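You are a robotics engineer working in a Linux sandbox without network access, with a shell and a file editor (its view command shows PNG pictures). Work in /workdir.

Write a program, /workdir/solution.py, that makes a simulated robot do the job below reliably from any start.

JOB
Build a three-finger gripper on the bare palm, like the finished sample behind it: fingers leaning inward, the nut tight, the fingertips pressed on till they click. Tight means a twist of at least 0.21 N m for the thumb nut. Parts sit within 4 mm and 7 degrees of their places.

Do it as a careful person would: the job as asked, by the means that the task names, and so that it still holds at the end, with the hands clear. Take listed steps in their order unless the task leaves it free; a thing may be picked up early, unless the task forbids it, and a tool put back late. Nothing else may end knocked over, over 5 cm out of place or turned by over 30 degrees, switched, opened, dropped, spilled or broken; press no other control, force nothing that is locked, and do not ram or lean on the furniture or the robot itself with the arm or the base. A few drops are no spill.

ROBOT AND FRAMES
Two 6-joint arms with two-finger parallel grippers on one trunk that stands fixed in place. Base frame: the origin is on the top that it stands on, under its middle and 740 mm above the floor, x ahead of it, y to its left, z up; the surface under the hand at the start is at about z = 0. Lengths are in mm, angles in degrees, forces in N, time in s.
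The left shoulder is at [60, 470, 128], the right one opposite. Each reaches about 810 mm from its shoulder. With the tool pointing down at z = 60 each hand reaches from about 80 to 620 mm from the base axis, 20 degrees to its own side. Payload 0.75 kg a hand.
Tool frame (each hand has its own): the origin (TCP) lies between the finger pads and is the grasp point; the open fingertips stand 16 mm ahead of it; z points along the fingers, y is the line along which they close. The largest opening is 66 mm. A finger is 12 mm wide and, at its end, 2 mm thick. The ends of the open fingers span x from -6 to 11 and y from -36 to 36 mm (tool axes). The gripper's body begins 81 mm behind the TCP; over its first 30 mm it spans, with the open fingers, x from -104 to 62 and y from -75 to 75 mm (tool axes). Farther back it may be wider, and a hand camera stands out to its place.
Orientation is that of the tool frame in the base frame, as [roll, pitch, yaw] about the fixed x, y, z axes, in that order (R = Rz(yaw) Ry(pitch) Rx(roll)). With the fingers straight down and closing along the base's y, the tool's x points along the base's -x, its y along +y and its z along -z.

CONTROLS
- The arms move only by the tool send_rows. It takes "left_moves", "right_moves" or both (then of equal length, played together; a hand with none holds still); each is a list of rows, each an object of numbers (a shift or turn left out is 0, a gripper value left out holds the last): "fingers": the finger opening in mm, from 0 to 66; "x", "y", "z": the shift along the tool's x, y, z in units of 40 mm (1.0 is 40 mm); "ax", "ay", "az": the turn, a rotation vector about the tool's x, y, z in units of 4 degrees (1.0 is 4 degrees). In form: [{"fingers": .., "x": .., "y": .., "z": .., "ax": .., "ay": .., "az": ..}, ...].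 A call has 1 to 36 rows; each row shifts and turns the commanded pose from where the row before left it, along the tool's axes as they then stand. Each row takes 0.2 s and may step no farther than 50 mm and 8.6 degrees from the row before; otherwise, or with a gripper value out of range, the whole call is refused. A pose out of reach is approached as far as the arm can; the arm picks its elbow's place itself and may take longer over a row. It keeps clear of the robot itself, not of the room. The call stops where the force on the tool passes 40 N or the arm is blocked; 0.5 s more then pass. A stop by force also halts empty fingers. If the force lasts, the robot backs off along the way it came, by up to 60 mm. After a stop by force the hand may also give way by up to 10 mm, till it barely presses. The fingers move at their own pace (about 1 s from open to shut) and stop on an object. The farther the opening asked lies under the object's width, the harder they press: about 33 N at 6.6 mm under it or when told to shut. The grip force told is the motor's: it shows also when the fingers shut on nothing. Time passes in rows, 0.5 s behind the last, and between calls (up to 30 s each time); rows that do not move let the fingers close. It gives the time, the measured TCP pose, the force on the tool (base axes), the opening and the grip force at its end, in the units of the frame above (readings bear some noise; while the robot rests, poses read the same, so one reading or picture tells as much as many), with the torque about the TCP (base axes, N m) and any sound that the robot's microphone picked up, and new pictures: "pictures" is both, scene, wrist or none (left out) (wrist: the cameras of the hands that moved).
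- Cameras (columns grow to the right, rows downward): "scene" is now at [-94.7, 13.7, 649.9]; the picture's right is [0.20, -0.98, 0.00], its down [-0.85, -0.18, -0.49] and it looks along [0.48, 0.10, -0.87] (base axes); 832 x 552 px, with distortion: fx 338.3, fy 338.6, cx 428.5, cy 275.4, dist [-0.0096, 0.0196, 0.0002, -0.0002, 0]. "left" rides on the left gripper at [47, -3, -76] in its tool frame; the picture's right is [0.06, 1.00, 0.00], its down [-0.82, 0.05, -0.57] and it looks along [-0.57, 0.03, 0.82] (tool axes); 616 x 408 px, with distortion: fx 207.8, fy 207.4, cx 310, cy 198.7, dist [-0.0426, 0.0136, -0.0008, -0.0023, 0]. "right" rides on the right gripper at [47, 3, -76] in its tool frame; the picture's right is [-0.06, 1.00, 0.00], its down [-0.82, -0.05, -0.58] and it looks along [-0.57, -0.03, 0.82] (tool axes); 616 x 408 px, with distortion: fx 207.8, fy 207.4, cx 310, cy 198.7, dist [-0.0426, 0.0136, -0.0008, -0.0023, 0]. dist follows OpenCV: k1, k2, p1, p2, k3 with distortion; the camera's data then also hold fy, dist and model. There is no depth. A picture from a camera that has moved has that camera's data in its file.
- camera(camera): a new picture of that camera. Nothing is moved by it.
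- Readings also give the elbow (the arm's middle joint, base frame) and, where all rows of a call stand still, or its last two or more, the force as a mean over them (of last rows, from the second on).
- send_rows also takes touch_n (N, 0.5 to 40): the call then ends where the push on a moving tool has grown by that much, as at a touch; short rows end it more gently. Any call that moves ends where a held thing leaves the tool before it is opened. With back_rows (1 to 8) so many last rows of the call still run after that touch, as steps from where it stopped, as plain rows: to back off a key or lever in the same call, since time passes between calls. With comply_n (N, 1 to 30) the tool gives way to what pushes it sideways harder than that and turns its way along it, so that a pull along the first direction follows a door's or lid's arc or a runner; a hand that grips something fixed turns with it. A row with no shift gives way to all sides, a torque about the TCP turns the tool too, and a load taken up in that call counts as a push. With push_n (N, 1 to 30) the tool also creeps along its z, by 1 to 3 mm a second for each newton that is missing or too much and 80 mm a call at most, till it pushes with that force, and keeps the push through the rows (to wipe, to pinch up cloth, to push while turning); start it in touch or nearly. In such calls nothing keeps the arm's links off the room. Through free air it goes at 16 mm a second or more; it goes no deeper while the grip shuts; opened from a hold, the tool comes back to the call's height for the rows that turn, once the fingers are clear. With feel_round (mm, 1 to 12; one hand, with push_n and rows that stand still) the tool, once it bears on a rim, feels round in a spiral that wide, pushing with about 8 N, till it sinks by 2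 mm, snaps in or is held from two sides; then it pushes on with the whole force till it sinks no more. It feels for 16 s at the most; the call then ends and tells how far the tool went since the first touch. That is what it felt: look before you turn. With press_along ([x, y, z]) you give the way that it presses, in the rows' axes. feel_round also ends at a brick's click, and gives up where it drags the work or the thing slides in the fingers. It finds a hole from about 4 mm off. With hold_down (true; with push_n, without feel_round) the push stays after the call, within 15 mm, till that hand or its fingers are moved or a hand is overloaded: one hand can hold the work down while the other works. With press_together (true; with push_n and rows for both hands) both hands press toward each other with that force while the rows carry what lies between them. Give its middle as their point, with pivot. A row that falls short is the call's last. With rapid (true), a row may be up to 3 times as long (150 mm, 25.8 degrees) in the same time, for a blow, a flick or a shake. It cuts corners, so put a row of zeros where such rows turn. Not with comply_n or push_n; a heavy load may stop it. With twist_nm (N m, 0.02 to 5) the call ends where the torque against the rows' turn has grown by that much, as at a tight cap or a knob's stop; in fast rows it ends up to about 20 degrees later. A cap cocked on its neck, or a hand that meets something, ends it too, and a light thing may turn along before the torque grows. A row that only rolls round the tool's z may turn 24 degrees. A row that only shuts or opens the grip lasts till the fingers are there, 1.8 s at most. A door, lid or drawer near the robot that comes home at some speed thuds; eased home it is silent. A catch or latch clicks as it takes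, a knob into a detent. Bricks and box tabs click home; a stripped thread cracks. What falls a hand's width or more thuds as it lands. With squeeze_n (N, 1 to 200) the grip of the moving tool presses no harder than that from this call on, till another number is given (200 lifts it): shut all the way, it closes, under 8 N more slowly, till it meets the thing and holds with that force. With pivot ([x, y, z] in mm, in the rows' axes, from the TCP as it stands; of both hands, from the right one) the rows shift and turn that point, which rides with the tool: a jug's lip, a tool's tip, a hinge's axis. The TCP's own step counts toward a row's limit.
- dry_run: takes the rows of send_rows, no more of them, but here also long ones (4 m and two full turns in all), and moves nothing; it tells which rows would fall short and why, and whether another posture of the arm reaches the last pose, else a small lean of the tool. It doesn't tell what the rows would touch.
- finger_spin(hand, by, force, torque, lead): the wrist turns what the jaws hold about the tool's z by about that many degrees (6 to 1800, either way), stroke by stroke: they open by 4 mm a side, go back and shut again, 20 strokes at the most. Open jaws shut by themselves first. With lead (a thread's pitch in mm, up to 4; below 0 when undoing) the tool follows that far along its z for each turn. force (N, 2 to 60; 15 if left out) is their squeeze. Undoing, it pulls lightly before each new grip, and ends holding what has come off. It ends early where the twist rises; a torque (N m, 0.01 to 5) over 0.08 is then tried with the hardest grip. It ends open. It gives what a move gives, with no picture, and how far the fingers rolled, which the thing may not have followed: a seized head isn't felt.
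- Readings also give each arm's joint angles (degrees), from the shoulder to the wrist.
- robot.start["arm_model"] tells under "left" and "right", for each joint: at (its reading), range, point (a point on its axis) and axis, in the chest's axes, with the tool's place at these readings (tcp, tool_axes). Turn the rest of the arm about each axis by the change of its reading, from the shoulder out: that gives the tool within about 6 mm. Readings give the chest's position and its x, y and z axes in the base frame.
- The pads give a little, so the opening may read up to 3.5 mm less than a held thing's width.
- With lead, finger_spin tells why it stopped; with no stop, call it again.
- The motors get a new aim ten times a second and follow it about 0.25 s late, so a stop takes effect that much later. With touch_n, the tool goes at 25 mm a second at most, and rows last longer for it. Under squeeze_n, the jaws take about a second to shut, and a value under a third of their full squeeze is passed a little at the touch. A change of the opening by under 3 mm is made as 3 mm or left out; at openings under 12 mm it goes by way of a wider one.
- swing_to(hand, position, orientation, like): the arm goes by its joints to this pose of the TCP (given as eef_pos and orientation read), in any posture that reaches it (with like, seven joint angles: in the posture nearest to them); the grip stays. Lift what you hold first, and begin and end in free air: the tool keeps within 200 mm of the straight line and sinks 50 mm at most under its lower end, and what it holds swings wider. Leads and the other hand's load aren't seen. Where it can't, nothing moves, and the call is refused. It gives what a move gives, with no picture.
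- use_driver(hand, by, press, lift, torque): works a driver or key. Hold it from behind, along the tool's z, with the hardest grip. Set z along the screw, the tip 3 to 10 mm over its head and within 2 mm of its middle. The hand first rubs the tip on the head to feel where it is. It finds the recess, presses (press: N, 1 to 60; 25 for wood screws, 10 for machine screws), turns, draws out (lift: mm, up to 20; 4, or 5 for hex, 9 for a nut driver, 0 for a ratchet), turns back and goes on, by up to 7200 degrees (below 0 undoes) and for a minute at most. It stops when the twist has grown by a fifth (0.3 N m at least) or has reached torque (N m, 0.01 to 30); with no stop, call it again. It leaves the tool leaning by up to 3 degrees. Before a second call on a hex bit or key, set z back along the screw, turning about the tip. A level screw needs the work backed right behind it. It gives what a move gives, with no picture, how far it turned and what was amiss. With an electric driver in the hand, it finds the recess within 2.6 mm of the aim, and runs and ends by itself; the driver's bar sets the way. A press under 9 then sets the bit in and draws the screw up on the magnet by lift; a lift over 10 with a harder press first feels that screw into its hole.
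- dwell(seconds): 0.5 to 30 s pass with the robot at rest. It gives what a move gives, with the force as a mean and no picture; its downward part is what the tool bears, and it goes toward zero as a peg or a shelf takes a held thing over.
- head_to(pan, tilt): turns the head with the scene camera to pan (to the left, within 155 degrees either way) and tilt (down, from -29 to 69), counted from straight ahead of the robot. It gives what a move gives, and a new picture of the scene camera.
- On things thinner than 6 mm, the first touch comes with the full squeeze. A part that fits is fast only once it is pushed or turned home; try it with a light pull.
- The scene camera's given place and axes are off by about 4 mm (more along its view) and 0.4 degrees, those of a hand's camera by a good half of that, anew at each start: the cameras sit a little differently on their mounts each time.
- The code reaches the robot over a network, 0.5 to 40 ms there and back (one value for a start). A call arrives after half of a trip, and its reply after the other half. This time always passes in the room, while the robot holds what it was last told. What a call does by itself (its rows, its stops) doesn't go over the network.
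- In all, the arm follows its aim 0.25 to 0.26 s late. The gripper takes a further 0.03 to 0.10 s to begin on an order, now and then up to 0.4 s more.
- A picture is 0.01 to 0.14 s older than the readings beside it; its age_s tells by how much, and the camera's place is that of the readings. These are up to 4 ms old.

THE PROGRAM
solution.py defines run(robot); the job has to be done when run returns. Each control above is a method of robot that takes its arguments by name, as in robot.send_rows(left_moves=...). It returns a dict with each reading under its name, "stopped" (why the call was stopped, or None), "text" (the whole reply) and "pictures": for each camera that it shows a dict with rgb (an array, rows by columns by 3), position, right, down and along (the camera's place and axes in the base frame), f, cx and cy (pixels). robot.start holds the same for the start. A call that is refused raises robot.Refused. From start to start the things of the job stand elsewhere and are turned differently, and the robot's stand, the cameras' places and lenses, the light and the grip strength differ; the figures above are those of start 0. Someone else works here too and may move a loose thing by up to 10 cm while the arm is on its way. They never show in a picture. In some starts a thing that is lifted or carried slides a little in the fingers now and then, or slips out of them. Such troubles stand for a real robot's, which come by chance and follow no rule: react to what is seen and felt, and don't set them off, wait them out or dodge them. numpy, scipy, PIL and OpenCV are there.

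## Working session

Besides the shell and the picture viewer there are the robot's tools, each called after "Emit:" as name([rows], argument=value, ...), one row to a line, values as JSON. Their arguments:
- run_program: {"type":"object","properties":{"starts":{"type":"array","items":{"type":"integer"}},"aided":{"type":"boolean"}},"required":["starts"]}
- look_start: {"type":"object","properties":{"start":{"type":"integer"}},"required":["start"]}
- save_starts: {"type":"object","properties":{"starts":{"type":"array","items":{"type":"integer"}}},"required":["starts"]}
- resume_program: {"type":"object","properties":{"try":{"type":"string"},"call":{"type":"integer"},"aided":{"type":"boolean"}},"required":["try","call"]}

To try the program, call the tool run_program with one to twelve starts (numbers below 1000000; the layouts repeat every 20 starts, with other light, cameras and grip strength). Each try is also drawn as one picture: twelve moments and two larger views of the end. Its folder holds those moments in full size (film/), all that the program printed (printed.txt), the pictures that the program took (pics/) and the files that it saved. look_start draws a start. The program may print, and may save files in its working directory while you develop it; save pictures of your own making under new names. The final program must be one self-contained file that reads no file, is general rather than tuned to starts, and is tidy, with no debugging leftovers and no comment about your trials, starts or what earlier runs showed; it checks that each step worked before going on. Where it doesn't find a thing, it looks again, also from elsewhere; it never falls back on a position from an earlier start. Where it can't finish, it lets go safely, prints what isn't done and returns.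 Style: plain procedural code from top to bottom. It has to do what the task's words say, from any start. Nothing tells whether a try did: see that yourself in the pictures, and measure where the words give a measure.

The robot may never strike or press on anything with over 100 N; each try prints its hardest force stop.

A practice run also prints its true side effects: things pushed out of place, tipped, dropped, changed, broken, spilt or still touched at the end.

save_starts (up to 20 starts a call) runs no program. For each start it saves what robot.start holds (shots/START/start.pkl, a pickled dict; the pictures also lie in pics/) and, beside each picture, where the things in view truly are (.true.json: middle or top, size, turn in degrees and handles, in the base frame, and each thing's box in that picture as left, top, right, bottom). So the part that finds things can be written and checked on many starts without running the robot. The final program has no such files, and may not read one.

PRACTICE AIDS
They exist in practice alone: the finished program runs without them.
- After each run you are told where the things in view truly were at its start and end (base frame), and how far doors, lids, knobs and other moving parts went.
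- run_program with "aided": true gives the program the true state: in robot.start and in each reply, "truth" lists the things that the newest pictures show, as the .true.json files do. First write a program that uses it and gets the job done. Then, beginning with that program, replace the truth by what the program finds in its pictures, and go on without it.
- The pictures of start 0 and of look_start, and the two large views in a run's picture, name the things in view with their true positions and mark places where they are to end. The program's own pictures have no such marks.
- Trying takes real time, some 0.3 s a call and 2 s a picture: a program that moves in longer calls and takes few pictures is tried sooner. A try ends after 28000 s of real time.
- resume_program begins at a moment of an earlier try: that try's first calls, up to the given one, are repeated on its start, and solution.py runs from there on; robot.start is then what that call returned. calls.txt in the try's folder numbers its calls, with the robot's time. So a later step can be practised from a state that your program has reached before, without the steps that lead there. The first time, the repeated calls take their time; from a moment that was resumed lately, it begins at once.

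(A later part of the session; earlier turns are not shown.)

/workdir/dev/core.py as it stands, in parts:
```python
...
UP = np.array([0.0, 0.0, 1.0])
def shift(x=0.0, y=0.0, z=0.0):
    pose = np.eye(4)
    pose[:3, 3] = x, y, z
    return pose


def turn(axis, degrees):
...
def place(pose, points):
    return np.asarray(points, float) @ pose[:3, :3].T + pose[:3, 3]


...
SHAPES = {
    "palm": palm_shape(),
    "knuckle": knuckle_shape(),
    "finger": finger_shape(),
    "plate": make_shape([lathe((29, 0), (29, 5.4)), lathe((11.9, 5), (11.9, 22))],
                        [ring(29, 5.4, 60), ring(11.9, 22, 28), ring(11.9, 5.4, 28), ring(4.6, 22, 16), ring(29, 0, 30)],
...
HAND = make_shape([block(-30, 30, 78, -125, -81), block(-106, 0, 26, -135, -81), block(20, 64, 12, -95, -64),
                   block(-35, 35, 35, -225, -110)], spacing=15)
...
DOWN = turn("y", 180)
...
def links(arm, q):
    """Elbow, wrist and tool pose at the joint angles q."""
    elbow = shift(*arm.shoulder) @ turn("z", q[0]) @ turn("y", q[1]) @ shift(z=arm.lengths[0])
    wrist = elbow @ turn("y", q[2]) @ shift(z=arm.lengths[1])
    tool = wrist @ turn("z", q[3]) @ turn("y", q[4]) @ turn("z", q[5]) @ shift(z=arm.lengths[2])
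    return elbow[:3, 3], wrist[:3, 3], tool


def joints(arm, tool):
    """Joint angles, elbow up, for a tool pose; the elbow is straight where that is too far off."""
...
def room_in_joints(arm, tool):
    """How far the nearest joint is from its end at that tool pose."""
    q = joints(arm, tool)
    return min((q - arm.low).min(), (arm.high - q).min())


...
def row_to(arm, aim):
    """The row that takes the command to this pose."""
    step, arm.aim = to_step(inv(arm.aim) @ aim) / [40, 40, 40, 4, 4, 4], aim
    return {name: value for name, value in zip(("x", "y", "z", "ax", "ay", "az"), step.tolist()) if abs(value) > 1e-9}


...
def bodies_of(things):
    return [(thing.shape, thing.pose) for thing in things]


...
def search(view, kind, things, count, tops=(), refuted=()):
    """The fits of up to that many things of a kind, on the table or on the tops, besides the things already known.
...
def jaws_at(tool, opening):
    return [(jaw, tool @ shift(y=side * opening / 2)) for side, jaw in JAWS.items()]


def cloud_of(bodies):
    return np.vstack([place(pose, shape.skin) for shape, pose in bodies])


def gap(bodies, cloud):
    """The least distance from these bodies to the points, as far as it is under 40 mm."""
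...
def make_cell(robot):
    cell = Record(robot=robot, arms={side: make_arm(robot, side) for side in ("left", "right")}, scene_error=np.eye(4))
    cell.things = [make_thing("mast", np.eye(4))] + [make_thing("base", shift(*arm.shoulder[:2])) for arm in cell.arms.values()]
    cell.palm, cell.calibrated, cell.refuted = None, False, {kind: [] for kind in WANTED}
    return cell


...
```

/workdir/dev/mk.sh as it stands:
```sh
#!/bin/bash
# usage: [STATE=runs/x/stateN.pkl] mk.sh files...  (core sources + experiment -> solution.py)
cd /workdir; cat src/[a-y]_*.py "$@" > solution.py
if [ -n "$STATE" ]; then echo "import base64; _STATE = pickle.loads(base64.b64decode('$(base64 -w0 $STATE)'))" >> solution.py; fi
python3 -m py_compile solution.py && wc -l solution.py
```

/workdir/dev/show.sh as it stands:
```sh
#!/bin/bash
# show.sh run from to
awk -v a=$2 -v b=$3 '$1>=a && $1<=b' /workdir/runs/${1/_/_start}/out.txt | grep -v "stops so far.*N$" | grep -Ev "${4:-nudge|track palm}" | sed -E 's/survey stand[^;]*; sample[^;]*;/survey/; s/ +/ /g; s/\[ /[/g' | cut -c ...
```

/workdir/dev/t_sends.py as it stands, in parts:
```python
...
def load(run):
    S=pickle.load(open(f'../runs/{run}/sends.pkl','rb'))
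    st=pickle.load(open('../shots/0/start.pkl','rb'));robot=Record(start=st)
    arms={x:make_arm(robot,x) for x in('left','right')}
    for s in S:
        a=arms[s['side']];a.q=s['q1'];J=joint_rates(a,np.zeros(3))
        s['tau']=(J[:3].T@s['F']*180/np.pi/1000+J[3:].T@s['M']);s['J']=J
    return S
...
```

```bash
cd /workdir && dev/show.sh 025_179 135 310 "track palm|lower|grip|seatfit|misfit|mount |nudge|survey" 260 | head -90
```

```text
138 track knuckle share 0.96 amt 46 cover 0.77 [-4.05 4.72 0. -0.03 0.09 -0.22]
138 first knuckle share 0.96 [59. 326. 19.] tilt 0
138 pick
140 track knuckle share 0.94 amt 70 cover 0.80 [0.28 0.33 -0.05 0.04 -0.15 0.14]
146 TROUBLE in pick : the left hand does not get to the knuckle
146 back_off
152 plan knuckle left pitch 0 w 24.2 cost 5.36 from [53.16 331.58 -0.27] to [327.99 66.16 46.78] seat tilt 0>0 0.3s real 183s
154 >> send_rows {} left hand out of reach, approached as far as the arm can: row 1 (row 1: joint 5 at its end (1 is at the shoulder); short by 19.0 mm and 3.0 degrees)
155 track knuckle share 0.00 amt 0 cover 0.00 [2.15 1.77 0. -0. -0. -20. ]
155 TROUBLE in first_look : the knuckle is not where it was seen
155 back_off
158 >> send_rows {} left hand out of reach, approached as far as the arm can: row 1 (row 1: joint 5 at its end (1 is at the shoulder); short by 12.0 mm and 5.0 degrees)
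159 plan knuckle left pitch 0 w 24.2 cost 5.29 from [56.92 326.45 -0.22] to [327.99 66.16 46.78] seat tilt 0>0 0.3s real 191s
162 track knuckle share 0.00 amt 0 cover 0.00 [2.14 1.79 0. 0. -0. -20. ]
162 TROUBLE in first_look : the knuckle is not where it was seen
162 back_off
168 inspect
170 >> send_rows {} left hand out of reach, approached as far as the arm can: row 10 (row 10: joint 5 at its end (1 is at the shoulder); short by 8.0 mm and 1.0 degrees)
172 >> send_rows {} left hand out of reach, approached as far as the arm can: row 1 (row 1: joint 5 at its end (1 is at the shoulder); short by 6.0 mm and 4.0 degrees)
174 >> send_rows {} left hand out of reach, approached as far as the arm can: row 1 (row 1: joint 5 at its end (1 is at the shoulder); short by 8.0 mm and 3.0 degrees)
177 >> send_rows {} left hand out of reach, approached as far as the arm can: row 1 (row 1: joint 5 at its end (1 is at the shoulder); short by 29.0 mm and 3.0 degrees)
177 look_around
178 >> send_rows {} left hand out of reach, approached as far as the arm can: row 1 (row 1: joint 5 at its end (1 is at the shoulder); short by 25.0 mm and 4.0 degrees)
186 >> send_rows {} left hand out of reach, approached as far as the arm can: row 2 (row 2: joint 5 at its end (1 is at the shoulder); short by 10.0 mm and 3.0 degrees)
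195 examine
199 track knuckle share 0.79 amt 57 cover 0.74 [-1.43 -0.11 -4.74 2.95 1.9 0.48]
199 first knuckle share 0.78 [327. 141. 65.] tilt 0
199 plan knuckle left pitch 0 w 24.0 cost 0.5 from [322.02 147.22 46.36] to [324.23 146.99 46.41] seat tilt 0>0 0.6s real 248s
203 track knuckle share 0.97 amt 57 cover 0.83 [0.68 1.12 -3.22 1.04 -0.55 -0.27]
203 first knuckle share 0.97 [327. 141. 62.] tilt 1
203 pick
204 >> send_rows {} left hand out of reach, approached as far as the arm can: row 6 (row 6: joint 5 at its end (1 is at the shoulder); short by 16.0 mm and 2.0 degrees)
205 track knuckle share 0.92 amt 13 cover 0.76 [0.98 -1.66 0.19 0.14 -0.01 0.05]
206 >> send_rows {} left hand out of reach, approached as far as the arm can: row 1 (row 1: joint 5 at its end (1 is at the shoulder); short by 10.0 mm and 3.0 degrees)
211 >> send_rows {} left hand out of reach, approached as far as the arm can: row 36 (row 36: the arm would meet the robot's body; short by 3.0 mm and 1.0 degrees)
212 >> send_rows {} left hand out of reach, approached as far as the arm can: row 1 (row 1: the arm would meet the robot's body; short by 8.0 mm and 3.0 degrees)
213 >> send_rows {} left hand out of reach, approached as far as the arm can: row 1 (row 1: the arm would meet the robot's body; short by 6.0 mm and 3.0 degrees)
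214 >> send_rows {} left hand out of reach, approached as far as the arm can: row 1 (row 1: the arm would meet the robot's body; short by 9.0 mm and 6.0 degrees)
215 >> send_rows {} left hand out of reach, approached as far as the arm can: row 1 (row 1: the arm would meet the robot's body; short by 9.0 mm and 3.0 degrees)
218 >> send_rows {} left hand out of reach, approached as far as the arm can: row 32 (row 32: the arm is stretched; short by 7.0 mm and 0.0 degrees)
219 >> send_rows {} left hand out of reach, approached as far as the arm can: row 4 (row 4: the arm is stretched; short by 6.0 mm and 0.0 degrees)
222 >> send_rows {} left hand out of reach, approached as far as the arm can: row 9 (row 9: joint 6 at its end (1 is at the shoulder); short by 4.0 mm and 2.0 degrees)
223 >> send_rows {} left hand out of reach, approached as far as the arm can: row 1 (row 1: joint 6 at its end (1 is at the shoulder); short by 4.0 mm and 2.0 degrees)
224 >> send_rows {} left hand out of reach, approached as far as the arm can: row 1 (row 1: joint 6 at its end (1 is at the shoulder); short by 5.0 mm and 2.0 degrees)
225 >> send_rows {} left hand out of reach, approached as far as the arm can: row 1 (row 1: joint 6 at its end (1 is at the shoulder); short by 6.0 mm and 2.0 degrees)
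226 >> send_rows {} left hand out of reach, approached as far as the arm can: row 1 (row 1: joint 6 at its end (1 is at the shoulder); short by 7.0 mm and 2.0 degrees)
227 >> send_rows {} left hand out of reach, approached as far as the arm can: row 1 (row 1: joint 6 at its end (1 is at the shoulder); short by 8.0 mm and 2.0 degrees)
227 TROUBLE in pick : the left hand does not get to the knuckle
227 back_off
229 >> send_rows {} left hand out of reach, approached as far as the arm can: row 1 (row 1: joint 6 at its end (1 is at the shoulder); short by 14.0 mm and 6.0 degrees)
232 examine
235 track knuckle share 0.87 amt 64 cover 0.74 [5.43 2.3 -7.73 -0.18 0.02 0.76]
235 first knuckle share 0.86 [328. 141. 65.] tilt 1
235 plan knuckle left pitch 0 w 24.2 cost 1.43 from [323.33 147.33 45.85] to [328.88 63.11 46.08] seat tilt 1>0 0.7s real 312s
239 track knuckle share 0.90 amt 42 cover 0.73 [-0.75 1.42 -0.01 0.2 -0.15 -0.96]
239 first knuckle share 0.90 [327. 142. 65.] tilt 1
239 pick
241 track knuckle share 0.93 amt 66 cover 0.78 [0.08 0.83 0.52 0.4 -0.69 0.21]
249 mount
250 line_up
262 line_up
273 let_go
276 SEATED knuckle None
276 plan knuckle left pitch 30 w 24.2 cost 5.16 from [56.89 326.72 -0.22] to [324.1 150.67 46.6 ] seat tilt 0>0 0.3s real 355s
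279 track knuckle share 0.78 amt 63 cover 0.87 [-3.26 5.41 -0.01 0.11 0.34 -1.59]
279 first knuckle share 0.79 [60. 327. 19.] tilt 0
279 pick
280 >> send_rows {} left hand out of reach, approached as far as the arm can: row 2 (row 2: the arm would meet the robot's body; short by 12.0 mm and 2.0 degrees)
281 track knuckle share 0.81 amt 62 cover 0.89 [-0.23 -0.23 -0.1 -0.15 0.36 0.6 ]
285 >> send_rows {} left hand out of reach, approached as far as the arm can: row 1 (row 1: the arm would meet the robot's body; short by 4.0 mm and 0.0 degrees)
286 TROUBLE in pick : the left hand does not get to the knuckle
286 back_off
288 >> send_rows {} left hand out of reach, approached as far as the arm can: row 4 (row 4: the arm would meet the robot's body; short by 7.0 mm and 0.0 degrees)
290 >> send_rows {} left hand out of reach, approached as far as the arm can: row 1 (row 1: the arm would meet the robot's body; short by 24.0 mm and 0.0 degrees)
291 track knuckle share 0.42 amt 4 cover 0.00 [7.49 -0.38 0.02 -0. -0.01 0.57]
293 plan knuckle left pitch 15 w 24.2 cost 4.6 from [61.33 331.1 -0.19] to [324.1 150.67 46.6 ] seat tilt 0>0 0.3s real 373s
295 >> send_rows {} left hand out of reach, approached as far as the arm can: row 1 (row 1: the arm would meet the robot's body; short by 21.0 mm and 6.0 degrees)
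296 >> send_rows {} left hand out of reach, approached as far as the arm can: row 18 (row 18: the arm would meet the robot's body; short by 0.0 mm and 5.0 degrees)
297 track knuckle share 0.81 amt 57 cover 0.82 [-1.97 -3.29 -0.11 -0.38 0.07 9.04]
297 first knuckle share 0.81 [66. 323. 19.] tilt 0
297 TROUBLE in approach : replan
297 plan knuckle left pitch 0 w 24.2 cost 5.97 from [59.36 327.81 -0.3 ] to [324.1 150.67 46.6 ] seat tilt 0>0 0.4s real 377s
301 track knuckle share 0.89 amt 134 cover 0.84 [-0.76 0.77 -0.24 -0.34 0.11 0.19]
301 first knuckle share 0.90 [65. 324. 19.] tilt 1
301 pick
302 >> send_rows {} left hand out of reach, approached as far as the arm can: row 4 (row 4: the arm would meet the robot's body; short by 5.0 mm and 0.0 degrees) | stopped in row 5 (left hand): the force on the tool passed its limit at 47 N (the readings are f
302 TROUBLE in send : the left arm stopped in row 5 (left hand): the force on the tool passed its limit at 47 N (the readings are from after the stop); the commanded pose is now the measured one
302 back_off
308 plan knuckle left pitch 30 w 24.2 cost 9.08 from [58.6 328.57 -0.53] to [324.1 150.67 46.6 ] seat tilt 1>0 3.4s real 396s
```

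```bash
cd /workdir && grep -h "out of reach" runs/0*/out.txt | sed -E 's/.*\(row [0-9]+: //; s/; short by.*//' | sort | uniq -c | sort -rn; grep -l "out of reach" runs/0*/out.txt | tr '\n' ' '; H=400 python3 dev/pic.py 025_179:111 025_179:100 025_179:116
```

```text
     18 the arm would meet the robot's body
     12 joint 5 at its end (1 is at the shoulder)
      7 joint 6 at its end (1 is at the shoulder)
      6 the arm can't take that pose from this posture
      2 the arm is stretched
      1 420   TROUBLE in let_go : the right arm stopped short: out of reach
runs/019_start107/out.txt runs/020_start107/out.txt runs/022_start131/out.txt runs/023_start148/out.txt runs/024_start167/out.txt runs/024_start168/out.txt runs/025_start179/out.txt 025_179:111 135_scene.png 111
025_179:100 123_left.png 100
025_179:116 140_left.png 116
```

View /tmp/m.png

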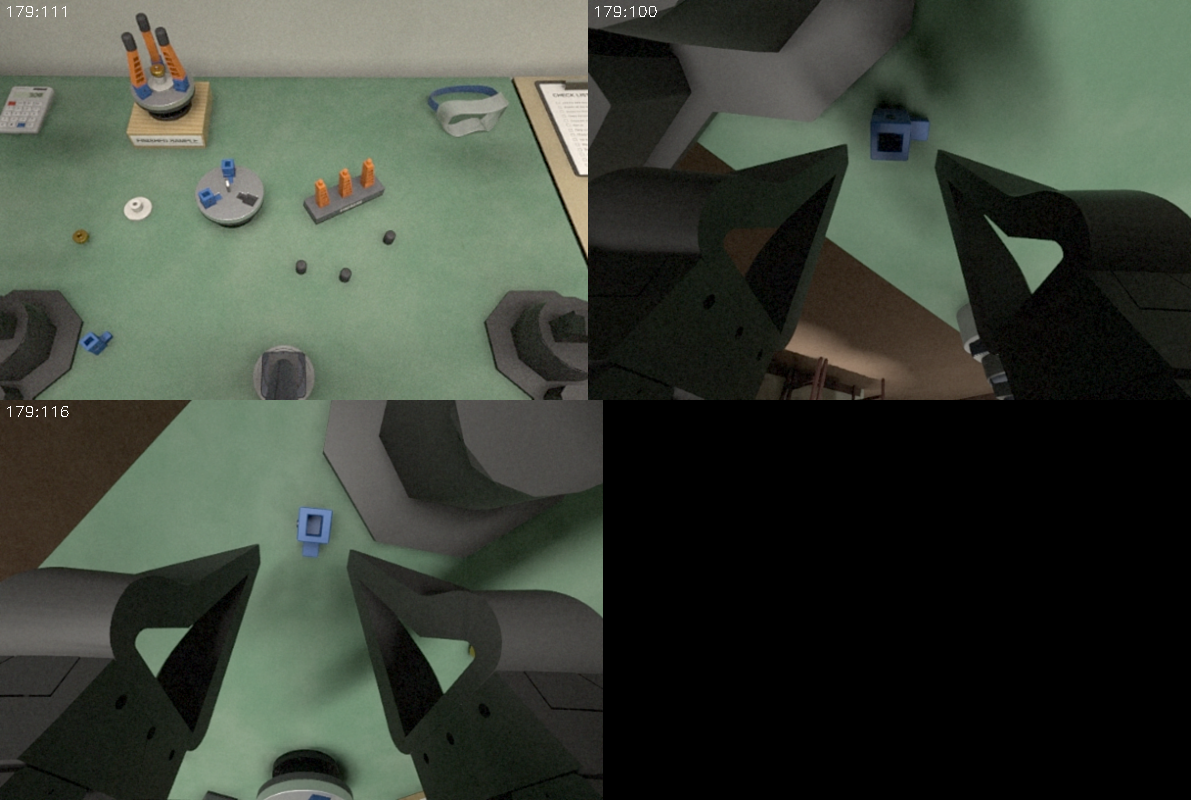

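```bash
cd /workdir && grep -H "out of reach" runs/019_start107/out.txt runs/020_start107/out.txt runs/022_start131/out.txt runs/023_start148/out.txt runs/024_start167/out.txt runs/024_start168/out.txt | cut -c1-330; grep -n "^ *\(99\|100\|101\|129\) " runs/025_start179/calls.txt | cut -c1-400; ls dev/; python3 - <<'E'
import pickle
s=pickle.load(open('/workdir/shots/0/start.pkl','rb')) if __import__('os').path.exists('/workdir/shots/0/start.pkl') else None
print(s.keys() if s else None)
print(s['arm_model']['left'])
E
```

```text
runs/019_start107/out.txt:420      >> send_rows {'squeeze_n': 200} right hand out of reach, approached as far as the arm can: row 1 (row 1: the arm can't take that pose from this posture; short by 0.0 mm and 3.0 degrees)
runs/019_start107/out.txt:420   TROUBLE in let_go : the right arm stopped short: out of reach
runs/020_start107/out.txt:596      >> send_rows {} right hand out of reach, approached as far as the arm can: row 1 (row 1: the arm can't take that pose from this posture; short by 0.0 mm and 3.0 degrees)
runs/022_start131/out.txt:396     >> send_rows {} right hand out of reach, approached as far as the arm can: row 1 (row 1: the arm would meet the robot's body; short by 3.0 mm and 0.0 degrees)
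runs/023_start148/out.txt:787      >> send_rows {} right hand out of reach, approached as far as the arm can: row 1 (row 1: the arm can't take that pose from this posture; short by 0.0 mm and 3.0 degrees)
runs/024_start167/out.txt:470      >> send_rows {} right hand out of reach, approached as far as the arm can: row 1 (row 1: the arm can't take that pose from this posture; short by 0.0 mm and 3.0 degrees)
runs/024_start168/out.txt:542      >> send_rows {} left hand out of reach, approached as far as the arm can: row 1 (row 1: the arm can't take that pose from this posture; short by 0.0 mm and 3.0 degrees)
99:99 170.3 s send_rows
100:100 171.1 s send_rows
101:101 171.8 s send_rows
129:129 214.3 s send_rows
cal1.pkl
cal1.py
cal2.py
core.py
core.sh
ed.py
fitgeo.py
g_fi.py
g_fi2.py
g_jaw.py
g_kn.py
g_palm.py
g_rd.py
geo.py
keep
kin.py
lib.py
mk.sh
mkx.py
mont.py
mounts.pkl
pic.py
plot.py
rel.py
runs
show.sh
sum.py
t1.py
t118.py
t_cal.py
t_close.py
t_k.py
t_lean.py
t_m.py
t_m2.py
t_ng.py
t_ng2.py
t_plan.py
t_rests.py
t_s.py
t_scene.py
t_sends.py
x_all.py
x_cal.py
x_common.py
x_drop.py
x_ident.py
x_kn.py
x_nut.py
x_nut2.py
x_servo.py
x_trace.py
xhead.py
dict_keys(['stopped', 'text', 'clock', 'left_eef_pos', 'left_orientation', 'left_contact_force', 'left_moment', 'left_opening', 'left_grasp_force', 'left_joint angles', 'left_elbow', 'right_eef_pos', 'right_orientation', 'right_contact_force', 'right_moment', 'right_opening', 'right_grasp_force', 'right_joint angles', 'right_elbow', 'chest position', 'chest axes', 'head pan, tilt', 'pictures', 'arm_model'])
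{'at': [54.58, 33.69, 0.0, 38.47, 0.08, 108.7, 54.5], 'range': [[-175.0, 175.0], [-104.0, 70.0], [0.0, 0.0], [2.0, 178.0], [-175.0, 175.0], [-105.0, 126.0], [-175.0, 175.0]], 'point': [[60.0, 470.0, -48.0], [60.0, 470.0, 0.0], [60.0, 470.0, 0.0], [185.2, 294.0, 216.6], [295.5, 138.9, 277.9], [350.7, 61.3, 308.5], [349.7, 62.5, 203.8]], 'axis': [[0.0, 0.0, -1.0], [0.8149, 0.5796, 0.0], [0.0, 0.0, 0.0], [0.8149, 0.5796, 0.0], [-0.5517, 0.7757, -0.3063], [0.8152, 0.5792, -0.0013], [0.0098, -0.0114, 0.9999]], 'slides': [False, False, False, False, False, False, False], 'tcp': [348.8, 63.6, 108.8], 'tool_axes': [[-1.0, 0.001, 0.009], [0.0011, 0.9999, 0.0114], [-0.009, 0.0114, -0.9999]]}
```

```bash
cd /workdir && cat > dev/x_probe.py <<'E'


import pickle
def run(robot):
    cell = make_cell(robot)
    rng = np.random.default_rng(1)
    out = []
    n = 0
    for side in ("left", "right"):
        arm = cell.arms[side]
        other = cell.arms["right" if side == "left" else "left"]
        base_aim = arm.aim
        count = 0
        while count < (420 if side == "left" else 140):
            mast = rng.random() < 0.3
            centre = np.zeros(3) if mast else arm.shoulder * [1, 1, 0]
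            a = rng.uniform(-90, 90) if mast else rng.uniform(-130, 20) * (1 if side == "left" else -1)
            d = turn("z", a)[:3, 0]
            z = rng.choice([rng.uniform(15, 60), rng.uniform(60, 260)])
            rot = turn("z", rng.uniform(0, 360)) @ turn("y", rng.choice([0, rng.uniform(0, 55)])) @ turn("z", rng.uniform(0, 360)) @ DOWN
            poses = [shift(*(centre + d * r + z * UP)) @ rot for r in np.linspace(270, 60, 22)]
            rooms = [room_in_joints(arm, p) for p in poses]
            last = next((i for i, r in enumerate(rooms) if r < 4), 22)
            if last < 12: continue
            poses = poses[:last]
            q0, q1 = joints(arm, base_aim), joints(arm, shift(z=60) @ poses[0])
            if room_in_joints(arm, shift(z=60) @ poses[0]) < 4: continue
            way = [links(arm, q0 + (q1 - q0) * t)[2] for t in np.linspace(0, 1, 14)[1:]]
            arm.aim = base_aim
            rows = [row_to(arm, p) for p in way + poses]
            opening = float(rng.choice([30, 44, 66]))
            rows[0]["fingers"] = opening
            try:
                r = robot.dry_run(**{side + "_moves": rows})
            except robot.Refused as e:
                print("refused", e); continue
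            if n < 6: print({k: v for k, v in r.items()})
            n += 1; count += 1
            out.append(dict(side=side, poses=way + poses, text=r["text"], opening=opening, mast=mast, extra={k: v for k, v in r.items() if k != "text"}))
        arm.aim = base_aim
    pickle.dump(out, open("probe.pkl", "wb"))
E
dev/mk.sh dev/x_probe.py
```

```text
2018 solution.py
```

Emit:
run_program(starts=[0])

```text
start 0: the program ran to its end; ended at 6 s after 560 calls; force stops 0; side effects: none; picture: runs/026_start0/film.png
truly, at the start (base frame, mm): gripper palm middle [280.0, -63.0, 48.0], turned -68.0 degrees; clamp plate middle [207.0, 264.0, 11.0], turned 74.0 degrees; knuckle middle [124.0, 85.0, 19.0], turned -113.0 degrees; gripper finger middle [452.0, -229.0, 55.0], turned -67.0 degrees; knuckle middle [424.0, -93.0, 19.0], turned -142.0 degrees; gripper finger middle [474.0, -280.0, 55.0], turned -67.0 degrees; knuckle middle [437.0, 77.0, 19.0], turned -81.0 degrees; gripper finger middle [496.0, -330.0, 55.0], turned -67.0 degrees; thumb nut middle [348.0, 185.0, 8.0], turned -125.0 degrees; rubber fingertip middle [330.0, -201.0, 14.0], turned -76.0 degrees; rubber fingertip middle [319.0, -298.0, 14.0], turned 113.0 degrees; rubber fingertip middle [190.0, -228.0, 14.0], turned -124.0 degrees; finger holder middle [475.0, -283.0, 12.0], turned -67.0 degrees
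truly, at the end (base frame, mm): gripper palm middle [280.0, -63.0, 48.0], turned -68.0 degrees; clamp plate middle [207.0, 264.0, 11.0], turned 74.0 degrees; knuckle middle [124.0, 85.0, 19.0], turned -113.0 degrees; gripper finger middle [452.0, -229.0, 55.0], turned -67.0 degrees; knuckle middle [424.0, -93.0, 19.0], turned -142.0 degrees; gripper finger middle [474.0, -280.0, 55.0], turned -67.0 degrees; knuckle middle [437.0, 77.0, 19.0], turned -81.0 degrees; gripper finger middle [496.0, -330.0, 55.0], turned -67.0 degrees; thumb nut middle [348.0, 185.0, 8.0], turned -125.0 degrees; rubber fingertip middle [330.0, -201.0, 14.0], turned -76.0 degrees; rubber fingertip middle [319.0, -298.0, 14.0], turned 113.0 degrees; rubber fingertip middle [190.0, -228.0, 14.0], turned -124.0 degrees; finger holder middle [475.0, -283.0, 12.0], turned -67.0 degrees
{'stopped': None, 'text': "left hand would fall short: row 24, 25, 26, 27, 28, 29, 30, 31, 32, 33, 34, 35 (row 24: the arm would meet the robot's body; short by 10.0 mm and 0.0 degrees; no clear posture reaches the last pose from here)", 'left hand would fall short': "row 24, 25, 26, 27, 28, 29, 30, 31, 32, 33, 34, 35 (row 24: the arm would meet the robot's body; short by 10.0 mm and 0.0 degrees; no clear posture reaches the last pose from here)", 'pictures': {}}
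{'stopped': None, 'text': 'every row is in reach', 'every row is in reach': '', 'pictures': {}}
{'stopped': None, 'text': "left hand would fall short: row 24, 25, 26, 27, 28, 29, 30, 31, 32, 33, 34, 35 (row 24: the arm would meet the robot's body; short by 6.0 mm and 0.0 degrees; no clear posture reaches the last pose from here)", 'left hand would fall short': "row 24, 25, 26, 27, 28, 29, 30, 31, 32, 33, 34, 35 (row 24: the arm would meet the robot's body; short by 6.0 mm and 0.0 degrees; no clear posture reaches the last pose from here)", 'pictures': {}}
{'stopped': None, 'text': 'every row is in reach', 'every row is in reach': '', 'pictures': {}}
{'stopped': None, 'text': 'every row is in reach', 'every row is in reach': '', 'pictures': {}}
{'stopped': None, 'text': 'every row is in reach', 'every row is in reach': '', 'pictures': {}}
```

```bash
cd /workdir && export OMP_NUM_THREADS=1 OPENBLAS_NUM_THREADS=1 && dev/mk.sh dev/x_trace.py >/dev/null; cat > dev/t_probe.py <<'E'
from core import *
import pickle, re, collections
np.set_printoptions(suppress=True, precision=1, linewidth=200)
D = pickle.load(open('../runs/026_start0/probe.pkl','rb'))
st = pickle.load(open('../shots/0/start.pkl','rb'))
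robot = Record(start=st); cell = make_cell(robot)
why = collections.Counter(); B=[]
for d in D:
    m = re.search(r"\(row (\d+): (.*?); short by ([\d.]+) mm and ([\d.]+)", d['text'])
    why[(d['mast'], m and m.group(2), m and int(m.group(1))<=14)] += 1
    if m and 'body' in m.group(2) and int(m.group(1)) > 14:
        i = int(m.group(1)) - 1
        a, b = d['poses'][i-1], d['poses'][i]
        f = 1 - min(1, float(m.group(3)) / 10)
        p = a.copy(); p[:3,3] += f * (b - a)[:3,3]
        B.append((d, p))
for k, v in why.items(): print(k, v)
pickle.dump(B, open('/tmp/B.pkl','wb'))
cloud = cloud_of(bodies_of(cell.things))
for mast in (False, True):
    c = np.array([[gap([(HAND,p)], cloud), gap(jaws_at(p, d['opening']), cloud), p[2,3], norm(p[:2,3]-(0 if mast else cell.arms[d['side']].shoulder[:2]))] for d,p in B if d['mast']==mast])
    print(mast, len(c), np.percentile(c[:,:2].min(1), [0,10,25,50,75,90,100]))
    for z0,z1 in ((0,40),(40,60),(60,100),(100,160),(160,300)):
        k=c[(c[:,2]>=z0)&(c[:,2]<z1)]
        if len(k): print(z0,z1,len(k),'min gap',np.percentile(k[:,:2].min(1), [0,25,50,75,100]),'hand',np.percentile(k[:,0], [0,50,100]),'jaw',np.percentile(k[:,1], [0,50,100]), 'r', np.percentile(k[:,3], [0,50,100]))
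E
cd dev && python3 t_probe.py
```

```text
(False, "the arm would meet the robot's body", False) 321
(True, None, None) 31
(False, None, None) 134
(True, "the arm would meet the robot's body", False) 56
(False, "the arm would meet the robot's body", True) 15
(True, "the arm would meet the robot's body", True) 1
(False, "the arm can't take that pose from this posture", False) 1
(True, 'the arm would meet the other arm', True) 1
False 321 [-23.5  -8.9  -2.2  10.2  18.3  22.8  40. ]
0 40 117 min gap [-23.1   7.2  15.8  21.4  29.4] hand [-23.1  19.2  40. ] jaw [-0.8 21.3 40. ] r [110. 168. 264.]
40 60 116 min gap [-23.5  -1.3  11.5  17.8  31.9] hand [-23.5  11.9  40. ] jaw [ 3.7 22.5 40. ] r [120. 152. 186.]
60 100 37 min gap [-7.4  3.4  8.4 12.  40. ] hand [-7.   9.2 40. ] jaw [-7.4 27.  40. ] r [110. 146. 189.]
100 160 45 min gap [-10.4  -7.9  -6.1  -3.9   3.7] hand [ 1.1 24.2 40. ] jaw [-10.4  -6.1   9.4] r [ 64.  90. 149.]
160 300 6 min gap [3.4 3.9 5.5 6.1 7. ] hand [ 5.7 40.  40. ] jaw [3.4 5.8 9.6] r [ 68.  70. 148.]
True 56 [-19.9 -10.4  -7.7  -4.5  -0.8   4.2  10.7]
0 40 19 min gap [-19.9 -10.1  -5.9  -3.    9.7] hand [-19.9  -4.5  13.9] jaw [-8.2  5.  40. ] r [ 65. 100. 150.]
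40 60 15 min gap [-18.7 -10.   -6.8  -3.2  -0.1] hand [-18.7   1.6  24.1] jaw [-10.5  -3.1  23. ] r [ 68.  89. 150.]
60 100 10 min gap [-9.6 -6.6 -3.  -0.9  4.8] hand [-8.8 -0.   7.6] jaw [-9.6 -2.9 40. ] r [ 65.   79.5 130. ]
100 160 9 min gap [-6.  -4.7  3.3  8.4 10.7] hand [-6.   3.3 14.2] jaw [ 0.8 30.1 40. ] r [ 66. 104. 145.]
160 300 3 min gap [0.4 0.6 0.8 2.2 3.6] hand [0.4 0.8 3.6] jaw [24.4 33.  40. ] r [ 66.  89. 100.]
```

```bash
cd /workdir/dev && export OMP_NUM_THREADS=1 OPENBLAS_NUM_THREADS=1 && cat > t_probe2.py <<'E'
from core import *
import pickle
B = pickle.load(open('/tmp/B.pkl','rb'))
ims=[]
for mast in (False,):
  for part in ('jaw','hand'):
    P=[]
    for d,p in B:
        if d['mast']!=mast: continue
        pts = cloud_of(jaws_at(p,d['opening']) if part=='jaw' else [(HAND,p)])
        if d['side']=='right': pts = pts*[1,-1,1]
        P.append(pts-[60,470,0])
    P=np.vstack(P)
    row=[]
    for z0,z1 in ((0,25),(25,45),(45,65),(65,90),(90,130),(130,170)):
        im=np.full((330,260,3),255,np.uint8)
        k=P[(P[:,2]>=z0)&(P[:,2]<z1)]
        u=(k[:,0]+80).astype(int); v=(100-k[:,1]).astype(int)
        ok=(u>=0)&(u<260)&(v>=0)&(v<330); im[v[ok],u[ok]]=0
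        for r in (72,118,140): cv2.circle(im,(80,100),r,(0,0,255),1)
        cv2.putText(im,f"{part} {z0}-{z1}",(5,15),0,0.5,(255,0,0))
        row.append(im)
    ims.append(np.hstack(row))
cv2.imwrite('/tmp/m.png',np.vstack(ims))
E
python3 t_probe2.py
```

```text
(no output)
```

View /tmp/m.png

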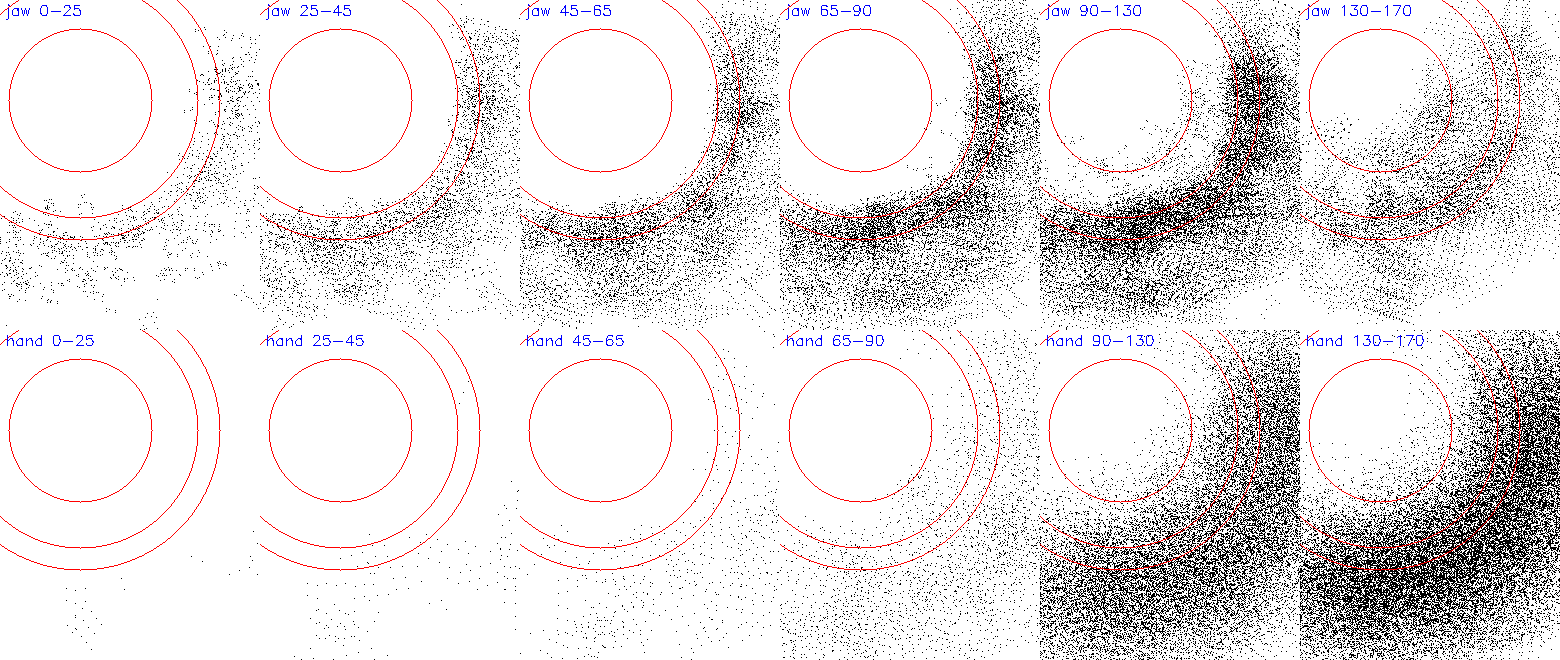

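```bash
cd /workdir/dev && export OMP_NUM_THREADS=1 OPENBLAS_NUM_THREADS=1 && cat > t_probe3.py <<'E'
from core import *
import pickle
from scipy.optimize import minimize
np.set_printoptions(suppress=True, precision=1, linewidth=200)
B = [(d,p) for d,p in pickle.load(open('/tmp/B.pkl','rb')) if not d['mast']]
M=np.diag([1,-1,1,1.])
P=[(shift(-60,-470)@(M@p@M if d['side']=='right' else p), d['opening']) for d,p in B]
def boxd(pts,b,h):
    q=np.abs(pts-[0,0,0])-[b,b,h]; q[...,2]=pts[...,2]-h
    return norm(np.maximum(q,0),axis=-1)+np.minimum(q.max(-1),0)
# spheres on the tool's axis
low=[(p,o) for p,o in P if p[2,3]<100 and norm(p[:2,3])<230]
print(len(low))
for zs in ([0],[0,-40],[10,-20,-50,-90]):
  for b in (85,90,95,100):
    for h in (60,70,80,90):
        d=np.array([boxd(place(p,[[0,0,z] for z in zs]),b,h).min() for p,o in low])
        print(zs,b,h,np.percentile(d,[2,10,50,90,98])) if b==100 or h==80 else 0
for b in (90,100,110):
  for h in (60,70,80,90,100):
    d=np.array([boxd(cloud_of(jaws_at(p,o)),b,h).min() for p,o in low]); d2=np.array([boxd(cloud_of(jaws_at(p,66)),b,h).min() for p,o in low]);e=np.array([boxd(cloud_of([(HAND,p)]),b,h).min() for p,o in low])
    print('jaws',b,h,np.percentile(d,[2,10,50,90,98]),np.percentile(d2,[2,10,50,90,98]),np.percentile(np.minimum(d,e),[2,10,50,90,98]))
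E
python3 t_probe3.py
```

```text
266
[0] 85 80 [21.1 31.3 59.2 83.8 92.4]
[0] 90 80 [16.3 26.2 53.7 78.8 87.4]
[0] 95 80 [11.3 20.9 48.7 73.8 82.4]
[0] 100 60 [ 6.3 17.2 44.6 68.8 77.4]
[0] 100 70 [ 6.3 16.3 43.7 68.8 77.4]
[0] 100 80 [ 6.3 15.5 43.7 68.8 77.4]
[0] 100 90 [ 4.9 15.2 43.5 68.8 77.4]
[0, -40] 85 80 [21.1 30.2 58.8 83.1 89.9]
[0, -40] 90 80 [16.3 24.5 53.4 78.  84.9]
[0, -40] 95 80 [11.3 19.5 48.4 73.  79.9]
[0, -40] 100 60 [ 6.3 17.2 44.1 68.4 75.6]
[0, -40] 100 70 [ 6.3 16.  43.4 68.1 75. ]
[0, -40] 100 80 [ 6.3 14.5 43.4 68.  74.9]
[0, -40] 100 90 [ 4.9 14.3 43.3 68.  74.9]
[10, -20, -50, -90] 85 80 [17.7 28.7 57.4 82.4 88.6]
[10, -20, -50, -90] 90 80 [12.  23.2 52.1 77.4 83.6]
[10, -20, -50, -90] 95 80 [ 7.6 18.2 46.8 72.3 78.6]
[10, -20, -50, -90] 100 60 [ 4.7 14.4 42.5 68.1 74.7]
[10, -20, -50, -90] 100 70 [ 4.7 13.5 42.1 67.9 73.9]
[10, -20, -50, -90] 100 80 [ 4.2 13.  41.8 67.3 73.6]
[10, -20, -50, -90] 100 90 [ 1.4 11.8 41.4 67.1 73.6]
jaws 90 60 [-2.8  4.7 22.  36.7 40.7] [-2.1  4.4 17.5 27.5 31.6] [-2.8  4.7 20.1 35.6 40.7]
jaws 90 70 [-4.1  2.6 17.7 32.8 38.3] [-2.8  0.9 14.5 23.1 27.4] [-4.1  2.1 16.5 30.2 38.2]
jaws 90 80 [-7.1  0.9 15.4 30.1 36.2] [-6.6 -1.7 11.6 19.9 26. ] [-7.5 -1.2 12.7 26.9 33.1]
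jaws 90 90 [-8.2 -1.8 13.7 28.5 35.6] [-7.9 -3.2  9.1 18.9 24.6] [-10.9  -4.8   9.1  21.1  30.7]
jaws 90 100 [-9.5 -3.7 12.6 27.6 35.6] [-9.2 -5.5  7.7 18.6 24.4] [-18.2  -8.    5.1  19.4  27.8]
jaws 100 60 [-11.4  -2.   12.8  27.7  32.1] [-10.7  -3.7   9.   18.6  24.7] [-11.4  -2.1  11.9  27.1  32.1]
jaws 100 70 [-12.8  -5.6   9.3  23.8  28.5] [-12.1  -6.    5.9  15.   18.1] [-12.8  -5.6   8.   22.6  28.4]
jaws 100 80 [-14.1  -7.5   6.4  20.8  26.7] [-12.8  -9.1   2.8  10.5  16.2] [-14.1  -7.9   4.4  19.2  25.6]
jaws 100 90 [-17.1  -9.1   4.2  19.1  25.6] [-16.6 -11.7   0.9   9.2  15.2] [-17.5 -11.2   2.1  15.2  21.8]
jaws 100 100 [-18.2 -11.8   3.   18.   25.6] [-17.9 -13.2  -1.2   8.7  14.6] [-20.9 -14.8  -1.5  10.4  19.7]
jaws 110 60 [-18.  -11.1   4.6  19.   24. ] [-19.  -11.8   1.5  10.5  18.7] [-18.  -11.1   3.9  18.7  24. ]
jaws 110 70 [-21.4 -12.    1.5  15.   18.6] [-20.7 -13.7  -1.4   6.9  12.2] [-21.4 -12.1   0.7  14.8  18.6]
jaws 110 80 [-22.8 -15.6  -1.5  12.   17.1] [-22.1 -16.   -4.7   3.2   7.2] [-22.8 -15.6  -3.   11.3  16.6]
jaws 110 90 [-24.1 -17.5  -4.2   9.6  15.6] [-22.8 -19.1  -7.3  -0.2   5.3] [-24.1 -17.9  -5.7   7.5  14.8]
jaws 110 100 [-27.1 -19.1  -5.9   8.4  15.6] [-26.6 -21.7  -9.1  -0.8   4.6] [-27.5 -21.2  -7.9   4.7  10.4]
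```

```bash
cd /workdir/dev && export OMP_NUM_THREADS=1 OPENBLAS_NUM_THREADS=1 && cat > t_probe4.py <<'E'
from core import *
import pickle
np.set_printoptions(suppress=True, precision=1, linewidth=200)
B = [(d,p) for d,p in pickle.load(open('/tmp/B.pkl','rb')) if not d['mast']]
M=np.diag([1,-1,1,1.])
P=[shift(-60,-470)@(M@p@M if d['side']=='right' else p) for d,p in B]
P=np.array([p for p in P if p[2,3]<110 and norm(p[:2,3])<215])
print(len(P))
def boxd(pts,bx,by,h,c):
    q=np.abs(pts)-[bx,by,0]; q[...,2]=pts[...,2]-h
    dia=(np.abs(pts[...,0])+np.abs(pts[...,1]))/2**.5-c
    flat=np.maximum(norm(np.maximum(q[...,:2],0),axis=-1)+np.minimum(q[...,:2].max(-1),0),dia)
    q=np.stack([flat,q[...,2]],-1)
    return norm(np.maximum(q,0),axis=-1)+np.minimum(q.max(-1),0)
def allp(local): return np.einsum('nij,kj->nki',P[:,:3,:3],local)+P[:,None,:3,3]
def model(v):
    bx,by,h,c,m,y0,y1,z1,x1=v
    t=np.linspace(0,1,6)[:,None]
    local=np.vstack([(1-t)*[3,s*y0,12]+t*[x*x1,s*y1,z1] for s in (1,-1) for x in (1,-1)])
    return boxd(allp(local),bx,by,h,c).min(1)-m
for m in (10,20,30):
    s=least_squares(lambda v: np.r_[model(v),(v[4]-m)*3],[100,100,75,130,m,33,50,-70,10],loss='soft_l1',f_scale=2)
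    print(s.x, np.percentile(s.fun[:-1],[2,10,50,90,98]))
J=cloud_of(jaws_at(np.eye(4),66)); A=allp(J)
s=least_squares(lambda v: boxd(A,*v[:4]).min(1)-v[4],[100,100,75,130,10],loss='soft_l1',f_scale=2); print(s.x,np.percentile(s.fun,[2,10,50,90,98]))
for i in np.argsort(-s.fun)[:8]: print(s.fun[i].round(1), P[i][:3,3], P[i][:3,2].round(2)*100, P[i][:3,0]*100)
for i in np.argsort(s.fun)[:8]: print(s.fun[i].round(1), P[i][:3,3], P[i][:3,2].round(2)*100, P[i][:3,0]*100)
E
python3 t_probe4.py
```

```text
272
[ 114.8  108.7   89.9  117.1    1.4   37.1   71.3 -128.3   52.9] [-10.5  -5.   -0.1   6.4   9.3]
[115.1 110.4  91.  118.8  -0.7  36.3  60.9 -79.5  32.4] [-8.4 -5.2 -0.   5.5 10.7]
[115.8 111.   91.5 119.5  -1.2  36.   60.8 -79.6  32.1] [-8.6 -5.3 -0.   5.6 10.6]
[115.1 112.   94.4 117.   -6.7] [-10.   -5.8  -0.    4.7  11.8]
32.0 [  66.5 -156.5   32.3] [-38. -32. -87.] [ 52.7 -84.6   7.9]
28.1 [ -35.  -156.1   17.2] [   0.    0. -100.] [ -5.9 -99.8  -0. ]
18.2 [ -28.2 -161.6   15.7] [  -0.   -0. -100.] [30.8 95.1 -0. ]
12.7 [168.4  23.9  37.8] [ 24.  36. -90.] [-93.4 -17.1 -31.3]
12.4 [205.1   2.7  21.2] [ 50. -21. -84.] [-77.   33.4 -54.3]
12.0 [ -69.9 -165.8   40.5] [-81.  -4. -59.] [ 25.8 -91.9 -29.8]
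11.5 [165.5 -54.1  20.7] [-25. -51. -82.] [ 73.  -65.7  18.6]
9.4 [104.5  18.2 103. ] [-31. -11. -95.] [-63.   76.8  11.1]
-15.6 [  -9.  -114.7   19.2] [ -7.  55. -83.] [-27.2  79.   55. ]
-11.2 [ 83.4 -99.8  17.7] [   0.   -0. -100.] [-50.1  86.6  -0. ]
-10.8 [  63.3 -157.8   24.8] [  -0.   -0. -100.] [74.5 66.7 -0. ]
-10.8 [  73.6 -153.3   28.4] [   0.    0. -100.] [-67.1 -74.2  -0. ]
-10.2 [  -0.5 -140.    28.5] [   0.   -0. -100.] [-32.1  94.7  -0. ]
-10.2 [  22.1 -157.5   20.3] [   0.   -0. -100.] [-71.2  70.3  -0. ]
-9.7 [  27.9 -167.7   42.3] [-21. -23. -95.] [-78.9 -53.6  30.1]
-9.7 [  17.4 -125.8   48.8] [   0.   -0. -100.] [-31.9  94.8  -0. ]
```

```bash
cd /workdir/dev && export OMP_NUM_THREADS=1 OPENBLAS_NUM_THREADS=1 && cat >> t_probe4.py <<'E'
print()
cloud=cloud_of([(SHAPES['base'],np.eye(4))])
old=np.array([gap([(HAND,p)]+jaws_at(p,38),cloud) for p in P])
for r in (115,120,125):
    for h in (90,100):
        d=np.maximum(norm(A[...,:2],axis=-1)-r,A[...,2]-h).min(1)
        print(r,h,np.percentile(d,[2,10,50,90,98]),np.percentile(np.minimum(d,old),[2,10,50,90,95,98,100]))
E
python3 t_probe4.py | tail -6
```

```text
115 90 [-14.1 -10.1  -3.2   1.5   9.1] [-22.6 -13.   -4.6   0.4   1.4   3.3  20.1]
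115 100 [-15.3 -12.5  -5.    0.1   8.7] [-22.6 -14.8  -6.2  -0.7   0.5   1.7  20.1]
120 90 [-17.5 -14.3  -7.1  -2.3   5.3] [-22.6 -16.1  -8.   -3.4  -1.7   0.8  15.1]
120 100 [-20.3 -15.9  -9.3  -4.5   3.7] [-22.6 -18.3 -10.1  -5.   -3.6  -2.8  15.1]
125 90 [-22.  -17.9 -11.1  -4.9   2.1] [-23.3 -19.7 -11.6  -6.   -4.5  -1.6  10.1]
125 100 [-24.1 -20.1 -13.2  -8.5  -0.9] [-24.1 -20.7 -13.7  -9.   -7.9  -3.2  10.1]
```

```bash
cd /workdir && cat > dev/t_tips.py <<'E'
import re,glob,sys
import numpy as np
num=lambda s:[float(x) for x in re.findall(r"-?\d+\.?\d*",s)]
rows=[]
for f in sorted(sum([glob.glob(f'/workdir/runs/{p}_start*/out.txt') for p in sys.argv[1:]],[])):
    cur=None
    for l in open(f):
        t=l.split()
        if len(t)<2: continue
        if t[1]=='plan':
            cur=None
            if t[2]=='tip' and ' seat ' in l: cur=dict(run=f.split('/')[-2],n=t[0],side=t[3],pitch=t[5],L=[],ups=0,snap=None,g=None,gs=[]); rows.append(cur)
        elif cur is not None:
            if t[1]=='line_up': cur['ups']+=1
            if t[1]=='grip' and cur['snap'] is None: cur['g']=num(l.split('vs plan')[1]); cur['gs'].append(cur['g'])
            if t[1]=='lower':
                v=num(l.split('lower')[1]); 
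                if cur['snap'] is None: cur['L'].append(v)
                elif cur['snap']=='next': cur['snap']=v
            if 'snap' in l and '>>' in l and cur['snap'] is None: cur['snap']='next'
            if t[1]=='let_go': cur=None
out=[]
for r in rows:
    if not r['L']: continue
    L=np.array([v for v in r['L'] if len(v)==10]); 
    first=next((v[3] for v in L if v[9]>5.5),np.nan)
    g=r['g']
    print(r['run'][:3],r['run'][-3:],r['n'],r['side'][0],'p',r['pitch'],'ups',r['ups'],'steps',len(L),'touch %.1f'%first,'last h %.1f F %.0f maxF %.0f'%(L[-1][3],L[-1][9],L[:,9].max()),'snap', '%.1f'%r['snap'][3] if isinstance(r['snap'],list) else r['snap'],'grip x %.1f z %.1f p %.1f'%(g[0],g[2],g[4]))
E
python3 dev/t_tips.py 022 023 024 025 > /tmp/tips.txt; wc -l /tmp/tips.txt; awk '{print $10}' /tmp/tips.txt | sort -n | uniq -c | tr '\n' ';'; echo; awk '$8>1 || $10>11 || $19>20 || $21=="None" || $21=="next"' /tmp/tips.txt
```

```text
104 /tmp/tips.txt
      3 4;     10 5;     12 6;      8 7;     16 8;     14 9;     15 10;      8 11;      4 12;      2 13;      5 14;      4 16;      2 17;      1 29;
022 127 743 r p 45 ups 1 steps 12 touch 6.2 last h 5.0 F 8 maxF 8 snap 1.1 grip x -1.1 z -0.2 p -3.0
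022 130 445 l p 45 ups 1 steps 16 touch 8.4 last h -35.0 F 3 maxF 25 snap None grip x -0.3 z -0.3 p -1.8
023 141 568 r p 60 ups 1 steps 13 touch 10.3 last h 1.5 F 26 maxF 26 snap -0.9 grip x -0.1 z -1.3 p 3.1
023 145 621 r p 0 ups 2 steps 14 touch 9.6 last h 5.3 F 9 maxF 20 snap 1.9 grip x 0.2 z -2.9 p 0.5
023 148 753 r p 45 ups 1 steps 14 touch 3.8 last h 2.2 F 12 maxF 12 snap -1.9 grip x 1.0 z -1.2 p -4.2
023 150 537 r p 0 ups 2 steps 17 touch 9.9 last h 4.1 F 10 maxF 18 snap -0.1 grip x -1.0 z 2.1 p 2.8
023 150 612 r p 15 ups 1 steps 12 touch 4.4 last h 3.8 F 14 maxF 14 snap 0.0 grip x 0.5 z -1.9 p 0.1
024 161 486 r p 0 ups 2 steps 14 touch 9.2 last h 2.1 F 8 maxF 20 snap 0.2 grip x 0.0 z -3.1 p -1.0
024 168 455 r p 15 ups 1 steps 12 touch 6.0 last h 3.1 F 10 maxF 10 snap -1.1 grip x 1.1 z -1.1 p 0.3
024 169 460 r p 0 ups 1 steps 11 touch 8.3 last h 0.7 F 26 maxF 26 snap -12.2 grip x -1.0 z -0.7 p 0.8
025 170 372 r p 0 ups 1 steps 14 touch -0.9 last h -4.6 F 26 maxF 26 snap -5.7 grip x -6.6 z 7.6 p 14.6
025 171 421 r p 0 ups 1 steps 12 touch 3.7 last h -1.1 F 23 maxF 23 snap -3.1 grip x -6.1 z 5.4 p 11.8
025 173 380 r p 0 ups 1 steps 16 touch -0.5 last h -2.6 F 28 maxF 28 snap -5.2 grip x -6.7 z 6.4 p 14.9
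025 173 416 r p 0 ups 1 steps 16 touch 0.2 last h -4.2 F 25 maxF 25 snap -7.0 grip x -4.8 z 6.1 p 12.8
025 173 453 r p 0 ups 1 steps 17 touch -0.6 last h -4.7 F 23 maxF 24 snap -7.2 grip x -5.9 z 4.5 p 14.5
025 178 500 r p 15 ups 2 steps 29 touch 9.3 last h -0.3 F 15 maxF 29 snap -4.0 grip x -3.5 z -4.7 p -6.0
025 178 639 r p 15 ups 2 steps 16 touch nan last h -7.4 F 0 maxF 3 snap None grip x -2.4 z 1.6 p 4.5
025 178 690 r p 15 ups 1 steps 6 touch nan last h -8.6 F 2 maxF 2 snap None grip x -0.6 z -3.9 p -1.2
025 179 813 l p 0 ups 1 steps 13 touch 1.8 last h -3.1 F 21 maxF 21 snap -12.9 grip x -4.4 z 4.4 p 12.3
025 179 895 l p 0 ups 1 steps 14 touch -1.2 last h -6.1 F 18 maxF 24 snap next grip x -6.3 z 6.3 p 14.5
```

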